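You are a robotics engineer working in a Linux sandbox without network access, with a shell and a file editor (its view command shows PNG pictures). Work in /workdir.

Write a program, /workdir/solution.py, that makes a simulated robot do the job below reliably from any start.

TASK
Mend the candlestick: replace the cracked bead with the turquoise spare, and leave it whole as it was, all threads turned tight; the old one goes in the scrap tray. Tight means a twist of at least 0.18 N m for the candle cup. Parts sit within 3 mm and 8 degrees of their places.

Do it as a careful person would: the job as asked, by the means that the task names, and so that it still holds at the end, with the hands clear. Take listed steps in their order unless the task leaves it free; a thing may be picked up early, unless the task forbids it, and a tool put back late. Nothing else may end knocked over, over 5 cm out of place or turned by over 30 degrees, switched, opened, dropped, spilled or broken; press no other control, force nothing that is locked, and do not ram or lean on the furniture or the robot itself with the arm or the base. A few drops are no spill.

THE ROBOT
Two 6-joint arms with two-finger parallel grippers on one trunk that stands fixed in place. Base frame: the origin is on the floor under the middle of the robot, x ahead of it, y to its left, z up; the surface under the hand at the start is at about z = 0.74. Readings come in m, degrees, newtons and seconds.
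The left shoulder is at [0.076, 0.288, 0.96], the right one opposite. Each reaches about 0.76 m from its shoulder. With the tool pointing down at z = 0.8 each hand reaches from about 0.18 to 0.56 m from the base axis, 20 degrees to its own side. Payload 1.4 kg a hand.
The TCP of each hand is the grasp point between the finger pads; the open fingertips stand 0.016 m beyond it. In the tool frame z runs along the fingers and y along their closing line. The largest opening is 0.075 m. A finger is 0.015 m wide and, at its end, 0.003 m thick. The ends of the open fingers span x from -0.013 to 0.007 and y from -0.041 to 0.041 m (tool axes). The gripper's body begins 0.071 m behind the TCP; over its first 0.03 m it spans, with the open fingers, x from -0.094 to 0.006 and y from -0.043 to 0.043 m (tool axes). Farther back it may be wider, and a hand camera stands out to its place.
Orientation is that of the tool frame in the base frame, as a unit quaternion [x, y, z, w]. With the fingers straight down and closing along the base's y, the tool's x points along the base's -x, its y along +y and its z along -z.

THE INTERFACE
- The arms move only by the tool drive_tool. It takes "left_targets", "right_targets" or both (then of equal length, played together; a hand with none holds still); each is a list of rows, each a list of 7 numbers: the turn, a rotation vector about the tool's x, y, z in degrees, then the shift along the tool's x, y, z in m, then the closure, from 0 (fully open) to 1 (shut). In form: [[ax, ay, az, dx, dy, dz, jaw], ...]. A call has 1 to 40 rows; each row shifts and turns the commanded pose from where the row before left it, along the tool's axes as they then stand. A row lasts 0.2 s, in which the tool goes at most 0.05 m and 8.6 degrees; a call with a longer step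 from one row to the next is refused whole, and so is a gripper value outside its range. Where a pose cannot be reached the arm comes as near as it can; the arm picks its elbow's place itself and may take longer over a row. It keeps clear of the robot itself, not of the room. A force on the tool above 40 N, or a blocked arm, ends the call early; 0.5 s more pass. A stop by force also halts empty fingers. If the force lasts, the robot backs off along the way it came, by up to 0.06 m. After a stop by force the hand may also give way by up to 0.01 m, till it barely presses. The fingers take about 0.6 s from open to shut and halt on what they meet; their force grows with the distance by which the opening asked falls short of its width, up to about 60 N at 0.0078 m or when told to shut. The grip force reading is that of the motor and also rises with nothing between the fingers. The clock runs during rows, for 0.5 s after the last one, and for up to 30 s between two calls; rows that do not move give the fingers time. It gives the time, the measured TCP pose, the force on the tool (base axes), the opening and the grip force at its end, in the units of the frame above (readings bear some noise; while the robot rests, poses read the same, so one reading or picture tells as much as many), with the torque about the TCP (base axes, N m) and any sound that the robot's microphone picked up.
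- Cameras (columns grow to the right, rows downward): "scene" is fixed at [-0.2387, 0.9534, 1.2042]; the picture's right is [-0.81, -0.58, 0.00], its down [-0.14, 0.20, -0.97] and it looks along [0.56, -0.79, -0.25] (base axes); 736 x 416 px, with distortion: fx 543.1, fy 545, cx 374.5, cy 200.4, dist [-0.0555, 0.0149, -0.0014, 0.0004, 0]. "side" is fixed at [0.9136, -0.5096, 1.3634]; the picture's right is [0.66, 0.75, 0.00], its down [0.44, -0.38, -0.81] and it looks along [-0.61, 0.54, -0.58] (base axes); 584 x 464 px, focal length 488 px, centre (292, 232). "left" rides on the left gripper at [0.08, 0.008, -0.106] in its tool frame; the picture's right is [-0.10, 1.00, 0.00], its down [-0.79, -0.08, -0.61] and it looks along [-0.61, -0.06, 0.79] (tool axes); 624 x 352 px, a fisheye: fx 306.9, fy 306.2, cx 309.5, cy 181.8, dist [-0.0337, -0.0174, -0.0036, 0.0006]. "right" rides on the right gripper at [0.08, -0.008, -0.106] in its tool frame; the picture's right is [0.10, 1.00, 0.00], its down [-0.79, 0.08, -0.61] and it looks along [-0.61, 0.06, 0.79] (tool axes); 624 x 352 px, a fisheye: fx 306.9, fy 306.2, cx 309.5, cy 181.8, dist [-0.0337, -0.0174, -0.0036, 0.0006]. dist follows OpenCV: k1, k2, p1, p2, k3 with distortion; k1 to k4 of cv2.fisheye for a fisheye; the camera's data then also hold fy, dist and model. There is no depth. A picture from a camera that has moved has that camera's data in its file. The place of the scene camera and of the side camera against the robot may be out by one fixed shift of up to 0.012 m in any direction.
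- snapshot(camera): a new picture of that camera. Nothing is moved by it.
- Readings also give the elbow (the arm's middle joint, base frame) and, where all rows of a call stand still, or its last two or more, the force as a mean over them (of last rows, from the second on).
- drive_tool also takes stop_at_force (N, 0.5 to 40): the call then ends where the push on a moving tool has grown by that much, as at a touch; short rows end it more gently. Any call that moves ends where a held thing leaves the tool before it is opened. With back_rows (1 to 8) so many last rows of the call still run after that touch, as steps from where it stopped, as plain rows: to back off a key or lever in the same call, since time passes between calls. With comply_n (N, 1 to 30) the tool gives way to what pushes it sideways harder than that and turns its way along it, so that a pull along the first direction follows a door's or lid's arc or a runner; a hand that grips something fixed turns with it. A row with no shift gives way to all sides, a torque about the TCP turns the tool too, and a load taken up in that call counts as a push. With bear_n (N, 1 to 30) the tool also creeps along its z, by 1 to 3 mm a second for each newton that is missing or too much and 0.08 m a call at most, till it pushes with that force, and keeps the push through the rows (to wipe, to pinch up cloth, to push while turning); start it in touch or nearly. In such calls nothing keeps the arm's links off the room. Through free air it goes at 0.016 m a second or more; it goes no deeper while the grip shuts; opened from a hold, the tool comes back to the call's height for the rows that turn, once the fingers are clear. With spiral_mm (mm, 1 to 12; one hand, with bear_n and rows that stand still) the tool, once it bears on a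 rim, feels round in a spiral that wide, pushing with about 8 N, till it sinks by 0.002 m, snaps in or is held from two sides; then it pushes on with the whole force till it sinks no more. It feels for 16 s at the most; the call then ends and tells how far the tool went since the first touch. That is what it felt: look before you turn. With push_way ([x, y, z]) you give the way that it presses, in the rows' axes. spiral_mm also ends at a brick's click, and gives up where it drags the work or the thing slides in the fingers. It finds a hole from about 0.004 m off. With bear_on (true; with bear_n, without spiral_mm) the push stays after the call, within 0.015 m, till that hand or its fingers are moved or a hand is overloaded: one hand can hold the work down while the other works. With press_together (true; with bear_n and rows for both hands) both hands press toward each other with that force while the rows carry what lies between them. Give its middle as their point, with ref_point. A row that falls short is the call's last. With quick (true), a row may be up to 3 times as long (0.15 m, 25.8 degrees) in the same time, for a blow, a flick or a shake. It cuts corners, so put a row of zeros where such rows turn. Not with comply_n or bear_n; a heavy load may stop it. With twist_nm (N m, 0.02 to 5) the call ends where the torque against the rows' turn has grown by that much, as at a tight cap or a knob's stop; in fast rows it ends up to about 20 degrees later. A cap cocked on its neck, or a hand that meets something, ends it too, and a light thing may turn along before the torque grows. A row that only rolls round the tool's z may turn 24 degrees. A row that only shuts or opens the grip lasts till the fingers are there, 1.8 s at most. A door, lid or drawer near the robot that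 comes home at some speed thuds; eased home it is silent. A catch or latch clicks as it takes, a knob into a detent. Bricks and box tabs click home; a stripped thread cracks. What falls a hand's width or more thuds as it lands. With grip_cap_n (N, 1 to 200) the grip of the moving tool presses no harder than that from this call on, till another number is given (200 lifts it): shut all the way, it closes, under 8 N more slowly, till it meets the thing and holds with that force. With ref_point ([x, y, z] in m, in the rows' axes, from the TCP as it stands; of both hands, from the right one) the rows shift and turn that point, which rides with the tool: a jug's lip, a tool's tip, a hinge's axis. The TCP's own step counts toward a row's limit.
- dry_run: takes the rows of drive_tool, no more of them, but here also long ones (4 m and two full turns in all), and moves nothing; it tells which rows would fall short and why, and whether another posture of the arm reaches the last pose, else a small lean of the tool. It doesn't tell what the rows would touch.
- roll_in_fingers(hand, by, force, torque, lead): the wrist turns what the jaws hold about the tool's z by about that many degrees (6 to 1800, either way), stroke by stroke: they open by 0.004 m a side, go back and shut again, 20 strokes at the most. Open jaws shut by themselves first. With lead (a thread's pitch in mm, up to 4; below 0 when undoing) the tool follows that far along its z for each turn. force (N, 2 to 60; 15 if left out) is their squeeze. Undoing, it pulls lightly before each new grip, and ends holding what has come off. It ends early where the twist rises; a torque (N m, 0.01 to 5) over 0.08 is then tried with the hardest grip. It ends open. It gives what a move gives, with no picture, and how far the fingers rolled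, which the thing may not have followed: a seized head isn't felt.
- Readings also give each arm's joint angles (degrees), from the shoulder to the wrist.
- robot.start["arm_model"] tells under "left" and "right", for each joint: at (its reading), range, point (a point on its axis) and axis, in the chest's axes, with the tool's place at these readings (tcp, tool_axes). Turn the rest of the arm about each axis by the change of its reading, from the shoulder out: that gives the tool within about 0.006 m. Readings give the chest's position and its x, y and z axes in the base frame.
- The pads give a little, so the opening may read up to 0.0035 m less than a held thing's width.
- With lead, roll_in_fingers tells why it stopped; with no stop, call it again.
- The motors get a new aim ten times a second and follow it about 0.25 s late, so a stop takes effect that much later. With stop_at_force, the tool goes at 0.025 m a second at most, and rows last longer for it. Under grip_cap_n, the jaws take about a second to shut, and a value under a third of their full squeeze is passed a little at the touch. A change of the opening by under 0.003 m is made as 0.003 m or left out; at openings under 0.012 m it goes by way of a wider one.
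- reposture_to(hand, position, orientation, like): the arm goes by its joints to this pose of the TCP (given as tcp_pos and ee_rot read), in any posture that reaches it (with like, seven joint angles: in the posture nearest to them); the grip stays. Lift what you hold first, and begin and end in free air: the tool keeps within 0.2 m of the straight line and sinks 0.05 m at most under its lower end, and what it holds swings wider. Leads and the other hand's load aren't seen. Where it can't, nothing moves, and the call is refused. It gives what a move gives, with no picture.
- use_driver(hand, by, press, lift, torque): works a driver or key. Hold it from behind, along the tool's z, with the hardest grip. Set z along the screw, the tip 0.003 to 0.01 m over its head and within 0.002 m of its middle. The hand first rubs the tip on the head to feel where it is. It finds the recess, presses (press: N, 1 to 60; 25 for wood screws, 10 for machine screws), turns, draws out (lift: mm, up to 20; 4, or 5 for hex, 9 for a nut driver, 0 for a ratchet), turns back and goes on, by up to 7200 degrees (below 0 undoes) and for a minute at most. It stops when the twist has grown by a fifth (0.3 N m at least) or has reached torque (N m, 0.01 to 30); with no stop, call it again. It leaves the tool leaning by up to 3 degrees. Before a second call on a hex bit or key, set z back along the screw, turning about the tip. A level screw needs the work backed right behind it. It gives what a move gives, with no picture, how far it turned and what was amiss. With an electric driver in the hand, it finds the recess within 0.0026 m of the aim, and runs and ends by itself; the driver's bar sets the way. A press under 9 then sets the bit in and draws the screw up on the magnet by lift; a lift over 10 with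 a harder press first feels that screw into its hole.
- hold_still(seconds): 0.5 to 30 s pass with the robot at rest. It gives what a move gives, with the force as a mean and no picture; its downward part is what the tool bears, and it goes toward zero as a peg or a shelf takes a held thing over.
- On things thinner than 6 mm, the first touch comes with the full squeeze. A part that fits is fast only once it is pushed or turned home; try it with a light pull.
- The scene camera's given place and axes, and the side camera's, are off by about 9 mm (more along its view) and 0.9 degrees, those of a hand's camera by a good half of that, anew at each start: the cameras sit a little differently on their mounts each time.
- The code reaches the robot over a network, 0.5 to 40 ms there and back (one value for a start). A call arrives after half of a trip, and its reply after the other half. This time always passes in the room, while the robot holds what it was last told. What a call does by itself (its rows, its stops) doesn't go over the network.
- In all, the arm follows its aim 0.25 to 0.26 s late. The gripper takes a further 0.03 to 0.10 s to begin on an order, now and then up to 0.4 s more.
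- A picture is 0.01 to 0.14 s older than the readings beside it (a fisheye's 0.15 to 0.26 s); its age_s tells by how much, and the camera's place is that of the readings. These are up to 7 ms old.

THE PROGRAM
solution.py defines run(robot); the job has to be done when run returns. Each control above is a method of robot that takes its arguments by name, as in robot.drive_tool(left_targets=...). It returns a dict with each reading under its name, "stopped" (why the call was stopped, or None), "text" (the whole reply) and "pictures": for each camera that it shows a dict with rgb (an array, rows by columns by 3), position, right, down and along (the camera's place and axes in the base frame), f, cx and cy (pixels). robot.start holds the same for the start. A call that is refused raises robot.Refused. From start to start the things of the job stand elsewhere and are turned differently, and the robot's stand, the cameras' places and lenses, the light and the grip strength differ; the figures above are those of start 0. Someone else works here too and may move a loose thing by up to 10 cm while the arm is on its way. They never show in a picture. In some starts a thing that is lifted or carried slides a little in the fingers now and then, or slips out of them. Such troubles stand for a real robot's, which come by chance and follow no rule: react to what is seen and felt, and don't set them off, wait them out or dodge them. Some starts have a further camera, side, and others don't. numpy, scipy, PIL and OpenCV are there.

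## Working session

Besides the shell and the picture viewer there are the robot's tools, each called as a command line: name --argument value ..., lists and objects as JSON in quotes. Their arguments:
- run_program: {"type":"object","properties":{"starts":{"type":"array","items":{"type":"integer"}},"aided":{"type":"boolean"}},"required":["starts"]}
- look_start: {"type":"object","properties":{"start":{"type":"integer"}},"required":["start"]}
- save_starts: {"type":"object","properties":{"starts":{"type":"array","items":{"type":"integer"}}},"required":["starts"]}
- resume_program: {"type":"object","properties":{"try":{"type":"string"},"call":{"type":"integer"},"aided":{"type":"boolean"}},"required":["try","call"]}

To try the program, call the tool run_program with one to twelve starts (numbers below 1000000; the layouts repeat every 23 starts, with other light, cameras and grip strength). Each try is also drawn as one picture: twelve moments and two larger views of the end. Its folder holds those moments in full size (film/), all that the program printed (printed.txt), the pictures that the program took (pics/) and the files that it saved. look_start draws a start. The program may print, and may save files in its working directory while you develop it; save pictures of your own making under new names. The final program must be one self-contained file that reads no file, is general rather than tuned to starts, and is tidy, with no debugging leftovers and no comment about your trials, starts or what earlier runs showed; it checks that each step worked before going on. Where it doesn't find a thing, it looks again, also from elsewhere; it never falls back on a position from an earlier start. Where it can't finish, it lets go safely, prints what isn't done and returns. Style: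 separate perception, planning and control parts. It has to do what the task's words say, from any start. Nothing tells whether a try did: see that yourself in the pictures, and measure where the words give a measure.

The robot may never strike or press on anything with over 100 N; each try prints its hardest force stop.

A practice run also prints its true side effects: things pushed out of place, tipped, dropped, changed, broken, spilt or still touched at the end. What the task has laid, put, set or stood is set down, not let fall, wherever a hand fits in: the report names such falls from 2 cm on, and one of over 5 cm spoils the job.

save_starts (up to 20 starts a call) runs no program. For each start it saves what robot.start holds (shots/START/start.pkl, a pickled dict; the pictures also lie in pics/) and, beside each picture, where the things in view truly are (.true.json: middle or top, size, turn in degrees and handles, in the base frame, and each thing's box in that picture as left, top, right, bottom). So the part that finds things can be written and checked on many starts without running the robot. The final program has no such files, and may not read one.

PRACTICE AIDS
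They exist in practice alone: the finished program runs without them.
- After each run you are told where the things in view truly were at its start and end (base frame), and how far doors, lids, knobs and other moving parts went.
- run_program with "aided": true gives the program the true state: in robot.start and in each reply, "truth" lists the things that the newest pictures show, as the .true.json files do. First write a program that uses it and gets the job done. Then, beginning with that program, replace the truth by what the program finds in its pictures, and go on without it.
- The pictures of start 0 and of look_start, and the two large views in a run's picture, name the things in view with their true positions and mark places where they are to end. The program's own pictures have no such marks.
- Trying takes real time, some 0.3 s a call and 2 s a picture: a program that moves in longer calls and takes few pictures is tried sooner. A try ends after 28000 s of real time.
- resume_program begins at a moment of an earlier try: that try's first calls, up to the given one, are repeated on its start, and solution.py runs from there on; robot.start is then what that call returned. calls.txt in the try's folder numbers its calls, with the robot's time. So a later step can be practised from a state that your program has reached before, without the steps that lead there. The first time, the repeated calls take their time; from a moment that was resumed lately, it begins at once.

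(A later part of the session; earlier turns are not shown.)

run_program --starts '[174,153,183,161,163,164,169,170,172,177,179,180]'

```text
start 174: the program ran to its end; ended at 575 s after 298 calls; force stops 0; side effects: none; picture: runs/031_start174/film.png
truly, at the start (base frame, m): candlestick foot middle [0.387, 0.046, 0.814], turned -172.0 degrees; brass spacer middle [0.387, 0.046, 0.78], turned -172.0 degrees; lapis globe middle [0.387, 0.046, 0.804], turned -172.0 degrees; turquoise spare middle [0.544, 0.035, 0.759], turned 135.0 degrees; howlite rondelle middle [0.387, 0.046, 0.86], turned -172.0 degrees; drip pan middle [0.387, 0.046, 0.873], turned -172.0 degrees; candle cup middle [0.387, 0.046, 0.896], turned -172.0 degrees; cracked bead middle [0.387, 0.046, 0.838], turned -172.0 degrees; scrap tray top [0.216, 0.258, 0.744], turned -30.0 degrees; scrap tray middle [0.216, 0.258, 0.755], turned -30.0 degrees; amethyst spare middle [0.632, -0.052, 0.756], turned 135.0 degrees; malachite spare middle [0.59, -0.01, 0.756], turned 135.0 degrees; spares dish middle [0.587, -0.007, 0.746], turned -45.0 degrees
truly, at the end (base frame, m): candlestick foot middle [0.384, 0.047, 0.814], turned -167.0 degrees; brass spacer middle [0.384, 0.047, 0.78], turned -167.0 degrees; lapis globe middle [0.384, 0.047, 0.804], turned -167.0 degrees; turquoise spare middle [0.544, 0.035, 0.759], turned 135.0 degrees; howlite rondelle middle [0.364, 0.284, 0.747], turned -132.0 degrees; drip pan middle [0.339, 0.204, 0.746], turned -149.0 degrees; candle cup middle [0.419, 0.225, 0.757], turned 3.0 degrees; cracked bead middle [0.384, 0.047, 0.838], turned -167.0 degrees; scrap tray top [0.216, 0.258, 0.744], turned -30.0 degrees; scrap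 tray middle [0.216, 0.258, 0.755], turned -30.0 degrees; candlestick leaflet middle [0.645, 0.318, 0.873], turned -27.0 degrees; polishing cloth middle [0.092, 0.658, 0.758], its own corners [[0.075, 0.748, 0.741], [0.034, 0.717, 0.748], [0.142, 0.575, 0.741], [0.16, 0.707, 0.753]], 29% lying open
Setback: the cracked bead can't be brought to the tray.
Setback: the cracked bead can't be brought to the tray.
Setback: the cracked bead can't be brought to the tray.
NOT FINISHED the cracked bead can't be brought to the tray
Not done: put the cracked bead into the scrap tray; fit the turquoise spare; fit the rondelle; fit the drip pan; fit the candle cup; tighten the candle cup.
calls 298 pics 76 cpu 25

start 153: the program ran to its end; ended at 1133 s after 676 calls; force stops 0; side effects: none; picture: runs/031_start153/film.png
truly, at the start (base frame, m): candlestick foot middle [0.508, -0.266, 0.814], turned 100.0 degrees; brass spacer middle [0.508, -0.266, 0.78], turned 100.0 degrees; lapis globe middle [0.508, -0.266, 0.804], turned 100.0 degrees; turquoise spare middle [0.567, -0.409, 0.759], turned 107.0 degrees; howlite rondelle middle [0.508, -0.266, 0.86], turned 100.0 degrees; drip pan middle [0.508, -0.266, 0.873], turned 100.0 degrees; candle cup middle [0.508, -0.266, 0.896], turned 100.0 degrees; cracked bead middle [0.508, -0.266, 0.838], turned 100.0 degrees; scrap tray top [0.603, 0.079, 0.744], turned -113.0 degrees
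truly, at the end (base frame, m): candlestick foot middle [0.504, -0.262, 0.814], turned 85.0 degrees; brass spacer middle [0.504, -0.262, 0.78], turned 84.0 degrees; lapis globe middle [0.504, -0.262, 0.804], turned 84.0 degrees; turquoise spare middle [0.504, -0.262, 0.838], turned 107.0 degrees; howlite rondelle middle [0.504, -0.262, 0.86], turned 84.0 degrees; drip pan middle [0.504, -0.261, 0.873], turned 86.0 degrees; candle cup middle [0.504, -0.262, 0.896], turned 16.0 degrees; cracked bead middle [0.597, 0.088, 0.759], turned 159.0 degrees; scrap tray top [0.604, 0.079, 0.744], turned -113.0 degrees; malachite spare middle [0.585, -0.47, 0.756], turned 107.0 degrees; spares dish middle [0.584, -0.466, 0.746], turned -73.0 degrees; amethyst spare middle [0.603, -0.528, 0.756], turned 107.0 degrees
Setback: stopped in row 7 (right hand): the held thing left the tool; the commanded pose is now the measured one.
DONE
calls 676 pics 142 cpu 38

start 183: the program ran to its end; ended at 1070 s after 604 calls; force stops 0; side effects: none; picture: runs/031_start183/film.png
truly, at the start (base frame, m): candlestick foot middle [0.322, -0.073, 0.814], turned 141.0 degrees; brass spacer middle [0.322, -0.073, 0.78], turned 141.0 degrees; lapis globe middle [0.322, -0.073, 0.804], turned 141.0 degrees; turquoise spare middle [0.374, -0.21, 0.759], turned 101.0 degrees; howlite rondelle middle [0.322, -0.073, 0.86], turned 141.0 degrees; drip pan middle [0.322, -0.073, 0.873], turned 141.0 degrees; candle cup middle [0.322, -0.073, 0.896], turned 141.0 degrees; cracked bead middle [0.322, -0.073, 0.838], turned 141.0 degrees; scrap tray top [0.38, 0.271, 0.744], turned -120.0 degrees; scrap tray middle [0.38, 0.271, 0.755], turned -120.0 degrees; malachite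 spare middle [0.386, -0.273, 0.756], turned 101.0 degrees; spares dish middle [0.386, -0.269, 0.746], turned -79.0 degrees; amethyst spare middle [0.398, -0.332, 0.756], turned 101.0 degrees; candlestick leaflet middle [0.629, -0.109, 0.873], turned -89.0 degrees; polishing cloth middle [0.48, 0.55, 0.758], its own corners [[0.532, 0.626, 0.741], [0.481, 0.633, 0.748], [0.457, 0.456, 0.741], [0.563, 0.536, 0.753]], 29% lying open
truly, at the end (base frame, m): candlestick foot middle [0.319, -0.07, 0.814], turned 132.0 degrees; brass spacer middle [0.318, -0.07, 0.78], turned 132.0 degrees; lapis globe middle [0.318, -0.07, 0.804], turned 132.0 degrees; turquoise spare middle [0.319, -0.07, 0.838], turned 111.0 degrees; howlite rondelle middle [0.319, -0.069, 0.86], turned 127.0 degrees; drip pan middle [0.318, -0.069, 0.873], turned 127.0 degrees; candle cup middle [0.319, -0.07, 0.896], turned 63.0 degrees; cracked bead middle [0.378, 0.268, 0.759], turned -157.0 degrees; scrap tray top [0.381, 0.271, 0.744], turned -120.0 degrees; amethyst spare middle [0.398, -0.332, 0.756], turned 101.0 degrees; malachite spare middle [0.386, -0.273, 0.756], turned 101.0 degrees; scrap tray middle [0.381, 0.271, 0.755], turned -120.0 degrees; spares dish middle [0.386, -0.269, 0.746], turned -79.0 degrees; polishing cloth middle [0.48, 0.55, 0.758], its own corners [[0.532, 0.626, 0.741], [0.481, 0.633, 0.748], [0.457, 0.456, 0.741], [0.563, 0.536, 0.753]], 29% lying open
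Setback: stopped in row 6 (right hand): the held thing left the tool; the commanded pose is now the measured one.
Setback: the tray is a little way off.
DONE
calls 604 pics 131 cpu 34

start 161: the program ran to its end; ended at 1214 s after 734 calls; force stops 0; side effects: none; picture: runs/031_start161/film.png
truly, at the start (base frame, m): candlestick foot middle [0.412, 0.052, 0.814], turned 65.0 degrees; brass spacer middle [0.412, 0.052, 0.78], turned 65.0 degrees; lapis globe middle [0.412, 0.052, 0.804], turned 65.0 degrees; turquoise spare middle [0.432, -0.257, 0.759], turned 104.0 degrees; howlite rondelle middle [0.412, 0.052, 0.86], turned 65.0 degrees; drip pan middle [0.412, 0.052, 0.873], turned 65.0 degrees; candle cup middle [0.412, 0.052, 0.896], turned 65.0 degrees; cracked bead middle [0.412, 0.052, 0.838], turned 65.0 degrees; scrap tray top [0.413, 0.226, 0.744], turned -82.0 degrees; malachite spare middle [0.448, -0.319, 0.756], turned 104.0 degrees; spares dish middle [0.447, -0.315, 0.746], turned -76.0 degrees; amethyst spare middle [0.463, -0.377, 0.756], turned 104.0 degrees; candlestick leaflet middle [0.677, -0.197, 0.873], turned -95.0 degrees; scrap tray middle [0.413, 0.226, 0.755], turned -82.0 degrees
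truly, at the end (base frame, m): candlestick foot middle [0.413, 0.058, 0.814], turned 59.0 degrees; brass spacer middle [0.413, 0.059, 0.78], turned 58.0 degrees; lapis globe middle [0.413, 0.059, 0.804], turned 57.0 degrees; turquoise spare middle [0.413, 0.059, 0.838], turned 147.0 degrees; howlite rondelle middle [0.412, 0.058, 0.86], turned 58.0 degrees; drip pan middle [0.412, 0.059, 0.873], turned 54.0 degrees; candle cup middle [0.413, 0.058, 0.896], turned -11.0 degrees; cracked bead middle [0.407, 0.222, 0.759], turned 89.0 degrees; scrap tray top [0.413, 0.226, 0.744], turned -82.0 degrees; malachite spare middle [0.448, -0.319, 0.756], turned 104.0 degrees; amethyst spare middle [0.463, -0.377, 0.756], turned 104.0 degrees; spares dish middle [0.447, -0.315, 0.746], turned -76.0 degrees; scrap tray middle [0.413, 0.226, 0.755], turned -82.0 degrees; polishing cloth middle [0.58, 0.5, 0.758], its own corners [[0.632, 0.576, 0.741], [0.581, 0.583, 0.748], [0.557, 0.406, 0.741], [0.663, 0.486, 0.753]], 29% lying open
Setback: the candle cup doesn't show in the fingers.
Setback: the candle cup won't go onto the rod.
DONE
calls 734 pics 176 cpu 47

start 163: the program ran to its end; ended at 1027 s after 552 calls; force stops 0; side effects: none; picture: runs/031_start163/film.png
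truly, at the start (base frame, m): candlestick foot middle [0.311, -0.106, 0.814], turned 49.0 degrees; brass spacer middle [0.311, -0.106, 0.78], turned 49.0 degrees; lapis globe middle [0.311, -0.106, 0.804], turned 49.0 degrees; turquoise spare middle [0.392, -0.254, 0.759], turned 76.0 degrees; howlite rondelle middle [0.311, -0.106, 0.86], turned 49.0 degrees; drip pan middle [0.311, -0.106, 0.873], turned 49.0 degrees; candle cup middle [0.311, -0.106, 0.896], turned 49.0 degrees; cracked bead middle [0.311, -0.106, 0.838], turned 49.0 degrees; scrap tray top [0.338, 0.215, 0.744], turned -83.0 degrees; malachite spare middle [0.377, -0.316, 0.756], turned 76.0 degrees; scrap tray middle [0.338, 0.215, 0.755], turned -83.0 degrees; spares dish middle [0.378, -0.312, 0.746], turned -104.0 degrees; amethyst spare middle [0.362, -0.374, 0.756], turned 76.0 degrees; candlestick leaflet middle [0.614, -0.18, 0.873], turned -103.0 degrees; polishing cloth middle [0.48, 0.5, 0.758], its own corners [[0.532, 0.576, 0.741], [0.481, 0.583, 0.748], [0.457, 0.406, 0.741], [0.563, 0.486, 0.753]], 29% lying open
truly, at the end (base frame, m): candlestick foot middle [0.31, -0.109, 0.814], turned 52.0 degrees; brass spacer middle [0.31, -0.109, 0.78], turned 53.0 degrees; lapis globe middle [0.31, -0.109, 0.804], turned 53.0 degrees; turquoise spare middle [0.309, -0.109, 0.838], turned 106.0 degrees; howlite rondelle middle [0.31, -0.108, 0.86], turned 50.0 degrees; drip pan middle [0.309, -0.109, 0.873], turned 53.0 degrees; candle cup middle [0.258, -0.261, 0.758], turned -15.0 degrees; cracked bead middle [0.356, 0.241, 0.759], turned 61.0 degrees; scrap tray top [0.339, 0.215, 0.744], turned -83.0 degrees; amethyst spare middle [0.362, -0.374, 0.756], turned 76.0 degrees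; malachite spare middle [0.377, -0.316, 0.756], turned 76.0 degrees; spares dish middle [0.378, -0.312, 0.746], turned -104.0 degrees; scrap tray middle [0.339, 0.215, 0.755], turned -83.0 degrees; polishing cloth middle [0.48, 0.5, 0.758], its own corners [[0.532, 0.576, 0.741], [0.481, 0.583, 0.748], [0.457, 0.406, 0.741], [0.563, 0.486, 0.753]], 29% lying open; candlestick leaflet middle [0.614, -0.18, 0.873], turned -103.0 degrees
Setback: stopped in row 15 (right hand): the held thing left the tool; the commanded pose is now the measured one.
Setback: the candle cup can't be found.
Setback: the tray is a little way off.
Setback: stopped in row 5 (right hand): the held thing left the tool; the commanded pose is now the measured one.
Setback: the candle cup can't be found.
Setback: the candle cup can't be found.
NOT FINISHED the candle cup can't be found
Not done: fit the candle cup; tighten the candle cup.
calls 552 pics 181 cpu 39

start 164: the program ran to its end; ended at 1088 s after 625 calls; force stops 0; side effects: none; picture: runs/031_start164/film.png
truly, at the start (base frame, m): candlestick foot middle [0.427, -0.096, 0.814], turned 98.0 degrees; brass spacer middle [0.427, -0.096, 0.78], turned 98.0 degrees; lapis globe middle [0.427, -0.096, 0.804], turned 98.0 degrees; turquoise spare middle [0.432, -0.262, 0.759], turned 79.0 degrees; howlite rondelle middle [0.427, -0.096, 0.86], turned 98.0 degrees; drip pan middle [0.427, -0.096, 0.873], turned 98.0 degrees; candle cup middle [0.427, -0.096, 0.896], turned 98.0 degrees; cracked bead middle [0.427, -0.096, 0.838], turned 98.0 degrees; scrap tray top [0.403, 0.199, 0.744], turned -121.0 degrees; scrap tray middle [0.403, 0.199, 0.755], turned -121.0 degrees; amethyst spare middle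 [0.408, -0.384, 0.756], turned 79.0 degrees; malachite spare middle [0.42, -0.325, 0.756], turned 79.0 degrees; spares dish middle [0.42, -0.321, 0.746], turned -101.0 degrees; polishing cloth middle [0.53, 0.5, 0.758], its own corners [[0.582, 0.576, 0.741], [0.531, 0.583, 0.748], [0.507, 0.406, 0.741], [0.613, 0.486, 0.753]], 29% lying open
truly, at the end (base frame, m): candlestick foot middle [0.421, -0.093, 0.814], turned 74.0 degrees; brass spacer middle [0.42, -0.093, 0.78], turned 74.0 degrees; lapis globe middle [0.42, -0.093, 0.804], turned 73.0 degrees; turquoise spare middle [0.422, -0.093, 0.838], turned 75.0 degrees; howlite rondelle middle [0.421, -0.092, 0.86], turned 77.0 degrees; drip pan middle [0.421, -0.093, 0.873], turned 76.0 degrees; candle cup middle [0.421, -0.093, 0.896], turned -2.0 degrees; cracked bead middle [0.402, 0.197, 0.759], turned 168.0 degrees; scrap tray top [0.403, 0.199, 0.744], turned -121.0 degrees; amethyst spare middle [0.408, -0.384, 0.756], turned 79.0 degrees; malachite spare middle [0.42, -0.325, 0.756], turned 79.0 degrees; spares dish middle [0.42, -0.321, 0.746], turned -101.0 degrees; scrap tray middle [0.403, 0.199, 0.755], turned -121.0 degrees; polishing cloth middle [0.53, 0.5, 0.758], its own corners [[0.582, 0.576, 0.741], [0.531, 0.583, 0.748], [0.507, 0.406, 0.741], [0.613, 0.486, 0.753]], 29% lying open
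Setback: the tray is a little way off.
DONE
calls 625 pics 133 cpu 40

start 169: the program ran to its end; ended at 991 s after 572 calls; force stops 0; side effects: none; picture: runs/031_start169/film.png
truly, at the start (base frame, m): candlestick foot middle [0.359, -0.183, 0.814], turned 74.0 degrees; brass spacer middle [0.359, -0.183, 0.78], turned 74.0 degrees; lapis globe middle [0.359, -0.183, 0.804], turned 74.0 degrees; turquoise spare middle [0.398, -0.309, 0.759], turned 82.0 degrees; howlite rondelle middle [0.359, -0.183, 0.86], turned 74.0 degrees; drip pan middle [0.359, -0.183, 0.873], turned 74.0 degrees; candle cup middle [0.359, -0.183, 0.896], turned 74.0 degrees; cracked bead middle [0.359, -0.183, 0.838], turned 74.0 degrees; scrap tray top [0.343, 0.11, 0.744], turned -76.0 degrees; malachite spare middle [0.389, -0.372, 0.756], turned 82.0 degrees; spares dish middle [0.39, -0.368, 0.746], turned -98.0 degrees; amethyst spare middle [0.38, -0.432, 0.756], turned 82.0 degrees; scrap tray middle [0.343, 0.11, 0.755], turned -76.0 degrees; polishing cloth middle [0.53, 0.45, 0.758], its own corners [[0.582, 0.526, 0.741], [0.531, 0.533, 0.748], [0.507, 0.356, 0.741], [0.613, 0.436, 0.753]], 29% lying open
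truly, at the end (base frame, m): candlestick foot middle [0.361, -0.172, 0.814], turned 51.0 degrees; brass spacer middle [0.36, -0.172, 0.78], turned 50.0 degrees; lapis globe middle [0.36, -0.172, 0.804], turned 50.0 degrees; turquoise spare middle [0.361, -0.173, 0.838], turned 78.0 degrees; howlite rondelle middle [0.361, -0.172, 0.86], turned 47.0 degrees; drip pan middle [0.361, -0.172, 0.873], turned 63.0 degrees; candle cup middle [0.361, -0.172, 0.896], turned -6.0 degrees; cracked bead middle [0.34, 0.111, 0.759], turned 109.0 degrees; scrap tray top [0.343, 0.11, 0.744], turned -76.0 degrees; malachite spare middle [0.389, -0.372, 0.756], turned 82.0 degrees; amethyst spare middle [0.38, -0.432, 0.756], turned 82.0 degrees; spares dish middle [0.39, -0.368, 0.746], turned -98.0 degrees; polishing cloth middle [0.53, 0.45, 0.758], its own corners [[0.582, 0.526, 0.741], [0.531, 0.533, 0.748], [0.507, 0.356, 0.741], [0.613, 0.436, 0.753]], 29% lying open; scrap tray middle [0.343, 0.11, 0.755], turned -76.0 degrees
DONE
calls 572 pics 111 cpu 26

start 170: the program ran to its end; ended at 1102 s after 639 calls; force stops 0; side effects: none; picture: runs/031_start170/film.png
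truly, at the start (base frame, m): candlestick foot middle [0.446, -0.079, 0.814], turned 130.0 degrees; brass spacer middle [0.446, -0.079, 0.78], turned 130.0 degrees; lapis globe middle [0.446, -0.079, 0.804], turned 130.0 degrees; turquoise spare middle [0.486, -0.256, 0.759], turned 83.0 degrees; howlite rondelle middle [0.446, -0.079, 0.86], turned 130.0 degrees; drip pan middle [0.446, -0.079, 0.873], turned 130.0 degrees; candle cup middle [0.446, -0.079, 0.896], turned 130.0 degrees; cracked bead middle [0.446, -0.079, 0.838], turned 130.0 degrees; scrap tray top [0.475, 0.235, 0.744], turned -97.0 degrees; scrap tray middle [0.475, 0.235, 0.755], turned -97.0 degrees; malachite spare middle [0.479, -0.32, 0.756], turned 83.0 degrees; spares dish middle [0.479, -0.316, 0.746], turned -97.0 degrees; amethyst spare middle [0.472, -0.379, 0.756], turned 83.0 degrees
truly, at the end (base frame, m): candlestick foot middle [0.444, -0.078, 0.814], turned 128.0 degrees; brass spacer middle [0.443, -0.078, 0.78], turned 127.0 degrees; lapis globe middle [0.443, -0.078, 0.804], turned 127.0 degrees; turquoise spare middle [0.445, -0.078, 0.838], turned 103.0 degrees; howlite rondelle middle [0.444, -0.078, 0.86], turned 126.0 degrees; drip pan middle [0.444, -0.078, 0.873], turned 118.0 degrees; candle cup middle [0.444, -0.078, 0.896], turned 54.0 degrees; cracked bead middle [0.476, 0.234, 0.759], turned -173.0 degrees; scrap tray top [0.475, 0.235, 0.744], turned -97.0 degrees; amethyst spare middle [0.472, -0.379, 0.756], turned 83.0 degrees; malachite spare middle [0.479, -0.32, 0.756], turned 83.0 degrees; spares dish middle [0.479, -0.316, 0.746], turned -97.0 degrees; scrap tray middle [0.475, 0.235, 0.755], turned -97.0 degrees; polishing cloth middle [0.63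, 0.5, 0.758], its own corners [[0.682, 0.576, 0.741], [0.631, 0.583, 0.748], [0.607, 0.406, 0.741], [0.713, 0.486, 0.753]], 29% lying open
Setback: the tray is a little way off.
Setback: stopped in row 5 (right hand): the held thing left the tool; the commanded pose is now the measured one.
DONE
calls 639 pics 132 cpu 32

start 172: the program ran to its end; ended at 734 s after 401 calls; force stops 0; side effects: none; picture: runs/031_start172/film.png
truly, at the start (base frame, m): candlestick foot middle [0.353, -0.153, 0.814], turned 145.0 degrees; brass spacer middle [0.353, -0.153, 0.78], turned 145.0 degrees; lapis globe middle [0.353, -0.153, 0.804], turned 145.0 degrees; turquoise spare middle [0.35, -0.365, 0.759], turned 79.0 degrees; howlite rondelle middle [0.353, -0.153, 0.86], turned 145.0 degrees; drip pan middle [0.353, -0.153, 0.873], turned 145.0 degrees; candle cup middle [0.353, -0.153, 0.896], turned 145.0 degrees; cracked bead middle [0.353, -0.153, 0.838], turned 145.0 degrees; scrap tray top [0.333, 0.072, 0.744], turned -86.0 degrees; polishing cloth middle [0.48, 0.4, 0.758], its own corners [[0.532, 0.476, 0.741], [0.481, 0.483, 0.748], [0.457, 0.306, 0.741], [0.563, 0.386, 0.753]], 29% lying open; malachite spare middle [0.338, -0.428, 0.756], turned 79.0 degrees; scrap tray middle [0.333, 0.072, 0.755], turned -86.0 degrees; spares dish middle [0.339, -0.424, 0.746], turned -101.0 degrees; amethyst spare middle [0.327, -0.487, 0.756], turned 79.0 degrees; candlestick leaflet middle [0.624, -0.23, 0.873], turned -99.0 degrees
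truly, at the end (base frame, m): candlestick foot middle [0.354, -0.154, 0.814], turned 145.0 degrees; brass spacer middle [0.354, -0.154, 0.78], turned 145.0 degrees; lapis globe middle [0.354, -0.154, 0.804], turned 145.0 degrees; turquoise spare middle [0.353, -0.154, 0.838], turned 118.0 degrees; howlite rondelle middle [0.353, -0.154, 0.86], turned 146.0 degrees; drip pan middle [0.203, -0.045, 0.746], turned 168.0 degrees; candle cup middle [0.434, -0.299, 0.757], turned 77.0 degrees; cracked bead middle [0.333, 0.07, 0.759], turned 172.0 degrees; scrap tray top [0.333, 0.072, 0.744], turned -86.0 degrees; malachite spare middle [0.338, -0.428, 0.756], turned 79.0 degrees; spares dish middle [0.339, -0.424, 0.746], turned -101.0 degrees; amethyst spare middle [0.327, -0.487, 0.756], turned 79.0 degrees; polishing cloth middle [0.48, 0.4, 0.758], its own corners [[0.532, 0.476, 0.741], [0.481, 0.483, 0.748], [0.457, 0.306, 0.741], [0.563, 0.386, 0.753]], 29% lying open; candlestick leaflet middle [0.624, -0.23, 0.873], turned -99.0 degrees; scrap tray middle [0.333, 0.072, 0.755], turned -86.0 degrees
Setback: the tray is a little way off.
Setback: the drip pan wasn't in its place.
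Setback: no arm can take the drip pan.
Setback: no arm can take the drip pan.
Setback: no arm can take the drip pan.
NOT FINISHED no arm can take the drip pan
Not done: fit the drip pan; fit the candle cup; tighten the candle cup.
calls 401 pics 114 cpu 27

start 177: the program ran to its end; ended at 1101 s after 708 calls; force stops 14, the hardest at 54 N; side effects: candle cup is still touched; picture: runs/031_start177/film.png
truly, at the start (base frame, m): candlestick foot middle [0.404, 0.016, 0.814], turned 72.0 degrees; brass spacer middle [0.404, 0.016, 0.78], turned 72.0 degrees; lapis globe middle [0.404, 0.016, 0.804], turned 72.0 degrees; turquoise spare middle [0.358, -0.254, 0.759], turned 103.0 degrees; howlite rondelle middle [0.404, 0.016, 0.86], turned 72.0 degrees; drip pan middle [0.404, 0.016, 0.873], turned 72.0 degrees; candle cup middle [0.404, 0.016, 0.896], turned 72.0 degrees; cracked bead middle [0.404, 0.016, 0.838], turned 72.0 degrees; scrap tray top [0.366, 0.244, 0.744], turned -58.0 degrees; malachite spare middle [0.373, -0.317, 0.756], turned 103.0 degrees; spares dish middle [0.372, -0.313, 0.746], turned -77.0 degrees; amethyst spare middle [0.386, -0.375, 0.756], turned 103.0 degrees; scrap tray middle [0.366, 0.244, 0.755], turned -58.0 degrees; candlestick leaflet middle [0.69, -0.048, 0.873], turned -102.0 degrees
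truly, at the end (base frame, m): candlestick foot middle [0.284, 0.382, 0.916], turned 150.0 degrees; brass spacer middle [0.287, 0.383, 0.883], turned 157.0 degrees; lapis globe middle [0.285, 0.383, 0.907], turned 145.0 degrees; turquoise spare middle [0.283, 0.382, 0.941], turned -124.0 degrees; howlite rondelle middle [0.28, 0.381, 0.962], turned 132.0 degrees; drip pan middle [0.279, 0.38, 0.975], turned 139.0 degrees; candle cup middle [0.277, 0.379, 1.004], turned 97.0 degrees; cracked bead middle [0.364, 0.246, 0.759], turned 100.0 degrees; scrap tray top [0.37, 0.246, 0.744], turned -61.0 degrees; amethyst spare middle [0.386, -0.375, 0.756], turned 103.0 degrees; malachite spare middle [0.373, -0.317, 0.756], turned 103.0 degrees; spares dish middle [0.372, -0.313, 0.746], turned -77.0 degrees; scrap tray middle [0.37, 0.246, 0.755], turned -61.0 degrees; polishing cloth middle [0.53, 0.5, 0.758], its own corners [[0.582, 0.576, 0.741], [0.531, 0.583, 0.748], [0.507, 0.406, 0.741], [0.613, 0.486, 0.753]], 29% lying open
ured one.
Setback: stopped in row 5 (left hand): the force on the tool passed its limit at 51 N (the readings are from after the stop); the commanded pose is now the measured one.
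Setback: stopped in row 5 (left hand): the force on the tool passed its limit at 49 N (the readings are from after the stop); the commanded pose is now the measured one.
Setback: stopped in row 5 (left hand): the force on the tool passed its limit at 48 N (the readings are from after the stop); the commanded pose is now the measured one.
Setback: stopped in row 5 (left hand): the force on the tool passed its limit at 48 N (the readings are from after the stop); the commanded pose is now the measured one.
Setback: stopped in row 5 (left hand): the force on the tool passed its limit at 52 N (the readings are from after the stop); the commanded pose is now the measured one.
Setback: stopped in row 6 (left hand): the force on the tool passed its limit at 54 N (the readings are from after the stop); the commanded pose is now the measured one.
Setback: stopped in row 6 (left hand): the force on the tool passed its limit at 48 N (the readings are from after the stop); the commanded pose is now the measured one.
Setback: stopped in row 7 (left hand): the force on the tool passed its limit at 45 N (the readings are from after the stop); the commanded pose is now the measured one.
Setback: stopped in row 7 (left hand): the force on the tool passed its limit at 44 N (the readings are from after the stop); the commanded pose is now the measured one.
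Setback: stopped in row 9 (left hand): the force on the tool passed its limit at 46 N (the readings are from after the stop); the commanded pose is now the measured one.
Setback: stopped in row 9 (left hand): the force on the tool passed its limit at 43 N (the readings are from after the stop); the commanded pose is now the measured one.
Setback: stopped in row 9 (left hand): the arm was blocked (hand on something outside); the commanded pose is now the measured one.
Setback: stopped in row 9 (left hand): the arm was blocked (hand on something outside); the commanded pose is now the measured one.
NOT FINISHED stopped in row 9 (left hand): the arm was blocked (hand on something outside); the commanded pose is now the measured one
While letting go: stopped in row 9 (left hand): the arm was blocked (hand on something outside); the commanded pose is now the measured one.
Not done: fit the candle cup; tighten the candle cup.
calls 708 pics 213 cpu 58

start 179: the program ran to its end; ended at 1023 s after 588 calls; force stops 0; side effects: none; picture: runs/031_start179/film.png
truly, at the start (base frame, m): candlestick foot middle [0.327, -0.093, 0.814], turned 93.0 degrees; brass spacer middle [0.327, -0.093, 0.78], turned 93.0 degrees; lapis globe middle [0.327, -0.093, 0.804], turned 93.0 degrees; turquoise spare middle [0.449, -0.261, 0.759], turned 88.0 degrees; howlite rondelle middle [0.327, -0.093, 0.86], turned 93.0 degrees; drip pan middle [0.327, -0.093, 0.873], turned 93.0 degrees; candle cup middle [0.327, -0.093, 0.896], turned 93.0 degrees; cracked bead middle [0.327, -0.093, 0.838], turned 93.0 degrees; scrap tray top [0.374, 0.154, 0.744], turned -90.0 degrees; scrap tray middle [0.374, 0.154, 0.755], turned -90.0 degrees; malachite spare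 middle [0.447, -0.325, 0.756], turned 88.0 degrees; spares dish middle [0.447, -0.321, 0.746], turned -92.0 degrees; amethyst spare middle [0.445, -0.385, 0.756], turned 88.0 degrees; polishing cloth middle [0.53, 0.5, 0.758], its own corners [[0.582, 0.576, 0.741], [0.531, 0.583, 0.748], [0.507, 0.406, 0.741], [0.613, 0.486, 0.753]], 29% lying open
truly, at the end (base frame, m): candlestick foot middle [0.323, -0.095, 0.814], turned 85.0 degrees; brass spacer middle [0.322, -0.095, 0.78], turned 85.0 degrees; lapis globe middle [0.322, -0.095, 0.804], turned 84.0 degrees; turquoise spare middle [0.323, -0.094, 0.838], turned 108.0 degrees; howlite rondelle middle [0.322, -0.095, 0.86], turned 81.0 degrees; drip pan middle [0.322, -0.095, 0.873], turned 123.0 degrees; candle cup middle [0.323, -0.095, 0.896], turned 26.0 degrees; cracked bead middle [0.386, 0.16, 0.759], turned 97.0 degrees; scrap tray top [0.374, 0.154, 0.744], turned -90.0 degrees; amethyst spare middle [0.445, -0.385, 0.756], turned 88.0 degrees; malachite spare middle [0.447, -0.325, 0.756], turned 88.0 degrees; spares dish middle [0.447, -0.321, 0.746], turned -92.0 degrees; scrap tray middle [0.374, 0.154, 0.755], turned -90.0 degrees; polishing cloth middle [0.53, 0.5, 0.758], its own corners [[0.582, 0.576, 0.741], [0.531, 0.583, 0.748], [0.507, 0.406, 0.741], [0.613, 0.486, 0.753]], 29% lying open
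Setback: the tray is a little way off.
Setback: the drip pan wasn't in its place.
DONE
calls 588 pics 110 cpu 27

start 180: the program ran to its end; ended at 1044 s after 603 calls; force stops 0; side effects: none; picture: runs/031_start180/film.png
truly, at the start (base frame, m): candlestick foot middle [0.516, -0.163, 0.814], turned 69.0 degrees; brass spacer middle [0.516, -0.163, 0.78], turned 69.0 degrees; lapis globe middle [0.516, -0.163, 0.804], turned 69.0 degrees; turquoise spare middle [0.484, -0.363, 0.759], turned 95.0 degrees; howlite rondelle middle [0.516, -0.163, 0.86], turned 69.0 degrees; drip pan middle [0.516, -0.163, 0.873], turned 69.0 degrees; candle cup middle [0.516, -0.163, 0.896], turned 69.0 degrees; cracked bead middle [0.516, -0.163, 0.838], turned 69.0 degrees; scrap tray top [0.514, 0.099, 0.744], turned -74.0 degrees; scrap tray middle [0.514, 0.099, 0.755], turned -74.0 degrees; malachite spare middle [0.49, -0.427, 0.756], turned 95.0 degrees; spares dish middle [0.49, -0.423, 0.746], turned -85.0 degrees; polishing cloth middle [0.63, 0.4, 0.758], its own corners [[0.682, 0.476, 0.741], [0.631, 0.483, 0.748], [0.607, 0.306, 0.741], [0.713, 0.386, 0.753]], 29% lying open
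truly, at the end (base frame, m): candlestick foot middle [0.507, -0.166, 0.814], turned 60.0 degrees; brass spacer middle [0.506, -0.166, 0.78], turned 60.0 degrees; lapis globe middle [0.506, -0.166, 0.804], turned 60.0 degrees; turquoise spare middle [0.507, -0.166, 0.838], turned 107.0 degrees; howlite rondelle middle [0.507, -0.166, 0.86], turned 59.0 degrees; drip pan middle [0.506, -0.165, 0.873], turned 58.0 degrees; candle cup middle [0.507, -0.166, 0.896], turned -150.0 degrees; cracked bead middle [0.524, 0.117, 0.759], turned 96.0 degrees; scrap tray top [0.515, 0.101, 0.744], turned -75.0 degrees; malachite spare middle [0.49, -0.427, 0.756], turned 95.0 degrees; spares dish middle [0.49, -0.423, 0.746], turned -85.0 degrees; amethyst spare middle [0.495, -0.486, 0.756], turned 95.0 degrees; polishing cloth middle [0.63, 0.4, 0.758], its own corners [[0.682, 0.476, 0.741], [0.631, 0.483, 0.748], [0.607, 0.306, 0.741], [0.713, 0.386, 0.753]], 29% lying open
DONE
calls 603 pics 122 cpu 32
```

```bash
cd /workdir; for s in 153 183 170 163; do echo "== $s"; grep -B5 -A7 '!! stopped' runs/031_start$s/notes.txt | grep -v "^--" | sed -E 's/ +/ /g; s/[()]//g' | cut -c1-125; done
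```

```text
== 153
[238] ===== transfer cracked bead tray cpu 14
[238] plan_transfer -> 'right', 'tilt', 14, 'yaw', 5, 'table', [400., -40., 746.]
[238] plan_transfer -> 'right', 'tilt', 14, 'yaw', 5, 'table', [400., -40., 746.]
[238] take_off 
[247] take -> 34.6, [-1.3, 0.4, 1.2]
[248] !! stopped in row 7 right hand: the held thing left the tool; the commanded pose is now the measured one time_s: 492.0 
[248] take_off RAISED Stopped stopped in row 7 right hand: the held thing left the tool; the commanded pose is now the measur
[248] ===== recover cracked bead cpu 16
[255] see_gap -> 0.0, [ 510. , -264.1]
[255] ===== transfer cracked bead tray cpu 16
[255] plan_transfer -> 'right', 'tilt', 14, 'yaw', 5, 'table', [400., -40., 746.]
[255] plan_transfer -> 'right', 'tilt', 14, 'yaw', 5, 'table', [400., -40., 746.]
[255] take_off 
== 183
[186] ===== transfer drip pan table cpu 12
[186] plan_transfer -> 'right', 'tilt', 14, 'yaw', 41, 'table', [ 460. , -120. , 745.2]
[186] plan_transfer -> 'right', 'tilt', 14, 'yaw', 41, 'table', [ 460. , -120. , 745.2]
[186] take_off 
[195] take -> 54.2, [-0.6, -0.5, 0.4]
[196] !! stopped in row 6 right hand: the held thing left the tool; the commanded pose is now the measured one time_s: 403.0 
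[196] take_off RAISED Stopped stopped in row 6 right hand: the held thing left the tool; the commanded pose is now the measur
[196] ===== recover drip pan cpu 12
[202] see_gap -> -0.2, [321.3, -74.5]
[202] ===== transfer drip pan table cpu 13
[202] plan_transfer -> 'right', 'tilt', 14, 'yaw', 41, 'table', [ 460. , -120. , 745.2]
[202] plan_transfer -> 'right', 'tilt', 14, 'yaw', 41, 'table', [ 460. , -120. , 745.2]
[202] take_off 
== 170
[356] plan_transfer -> 'right', 'tilt', 14, 'yaw', 27, 'rod', [444.5, -83.4, 875.7]
[356] pick_up 
[365] take -> 53.8, [1.1, 0.3, 1.1]
[367] fit_held -> 0.99, [ 0.8, 0.2, -1.5], 0
[367] put_on 
[368] !! stopped in row 5 right hand: the held thing left the tool; the commanded pose is now the measured one time_s: 667.9 
[368] travel RAISED Stopped stopped in row 5 right hand: the held thing left the tool; the commanded pose is now the measured
[368] ===== recover drip pan cpu 23
[371] search drip pan
[376] search -> [ 320. -127.4 749.1]
[376] ===== transfer drip pan rod cpu 23
[376] plan_transfer -> 'right', 'tilt', 14, 'yaw', 34, 'rod', [444.5, -83.4, 875.7]
[376] plan_transfer -> 'right', 'tilt', 14, 'yaw', 34, 'rod', [444.5, -83.4, 875.7]
== 163
[178] bring_to 6.0
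[180] bring_to -> -0.1, [ 298.3, -102.1, 922.5], [-0.3, 0.3, -1.1]
[181] see_gap -> 13.3, [ 297.4, -101.4]
[183] fit_held -> 0.76, [-0.9, -0.5, 2.1], 0
[183] set_down [ 420. , -140. , 747.6], 0, 0, 'table'
[184] !! stopped in row 15 right hand: the held thing left the tool; the commanded pose is now the measured one time_s: 390.8
[184] TEXT ['heard: thud']
[184] travel RAISED Stopped stopped in row 15 right hand: the held thing left the tool; the commanded pose is now the measure
[184] ===== recover candle cup cpu 12
[187] search candle cup
[207] calibrate_arm left
[218] fit_mount -> 0.86, [-1.4, -2.9, 3.6]
[220] calibrate -> [ 313.9, -117.3, 745.1], 0.8, [0.]
[359] ===== transfer rondelle rod cpu 26
[359] plan_transfer -> 'right', 'tilt', 14, 'yaw', 60, 'rod', [ 298.3, -101.5, 860.6]
[359] plan_transfer -> 'right', 'tilt', 14, 'yaw', 60, 'rod', [ 298.3, -101.5, 860.6]
[359] pick_up 
[366] take -> 27.0, [0.2, 0. , 1.2]
[367] !! stopped in row 5 right hand: the held thing left the tool; the commanded pose is now the measured one time_s: 686.4 
[367] pick_up RAISED Stopped stopped in row 5 right hand: the held thing left the tool; the commanded pose is now the measure
[367] ===== recover rondelle cpu 26
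[370] search rondelle
[375] search -> [261.8 34.6 749.5]
[375] ===== transfer rondelle rod cpu 27
[375] plan_transfer -> 'right', 'tilt', 14, 'yaw', 59, 'rod', [ 298.3, -101.5, 860.6]
[375] plan_transfer -> 'right', 'tilt', 14, 'yaw', 59, 'rod', [ 298.3, -101.5, 860.6]
```

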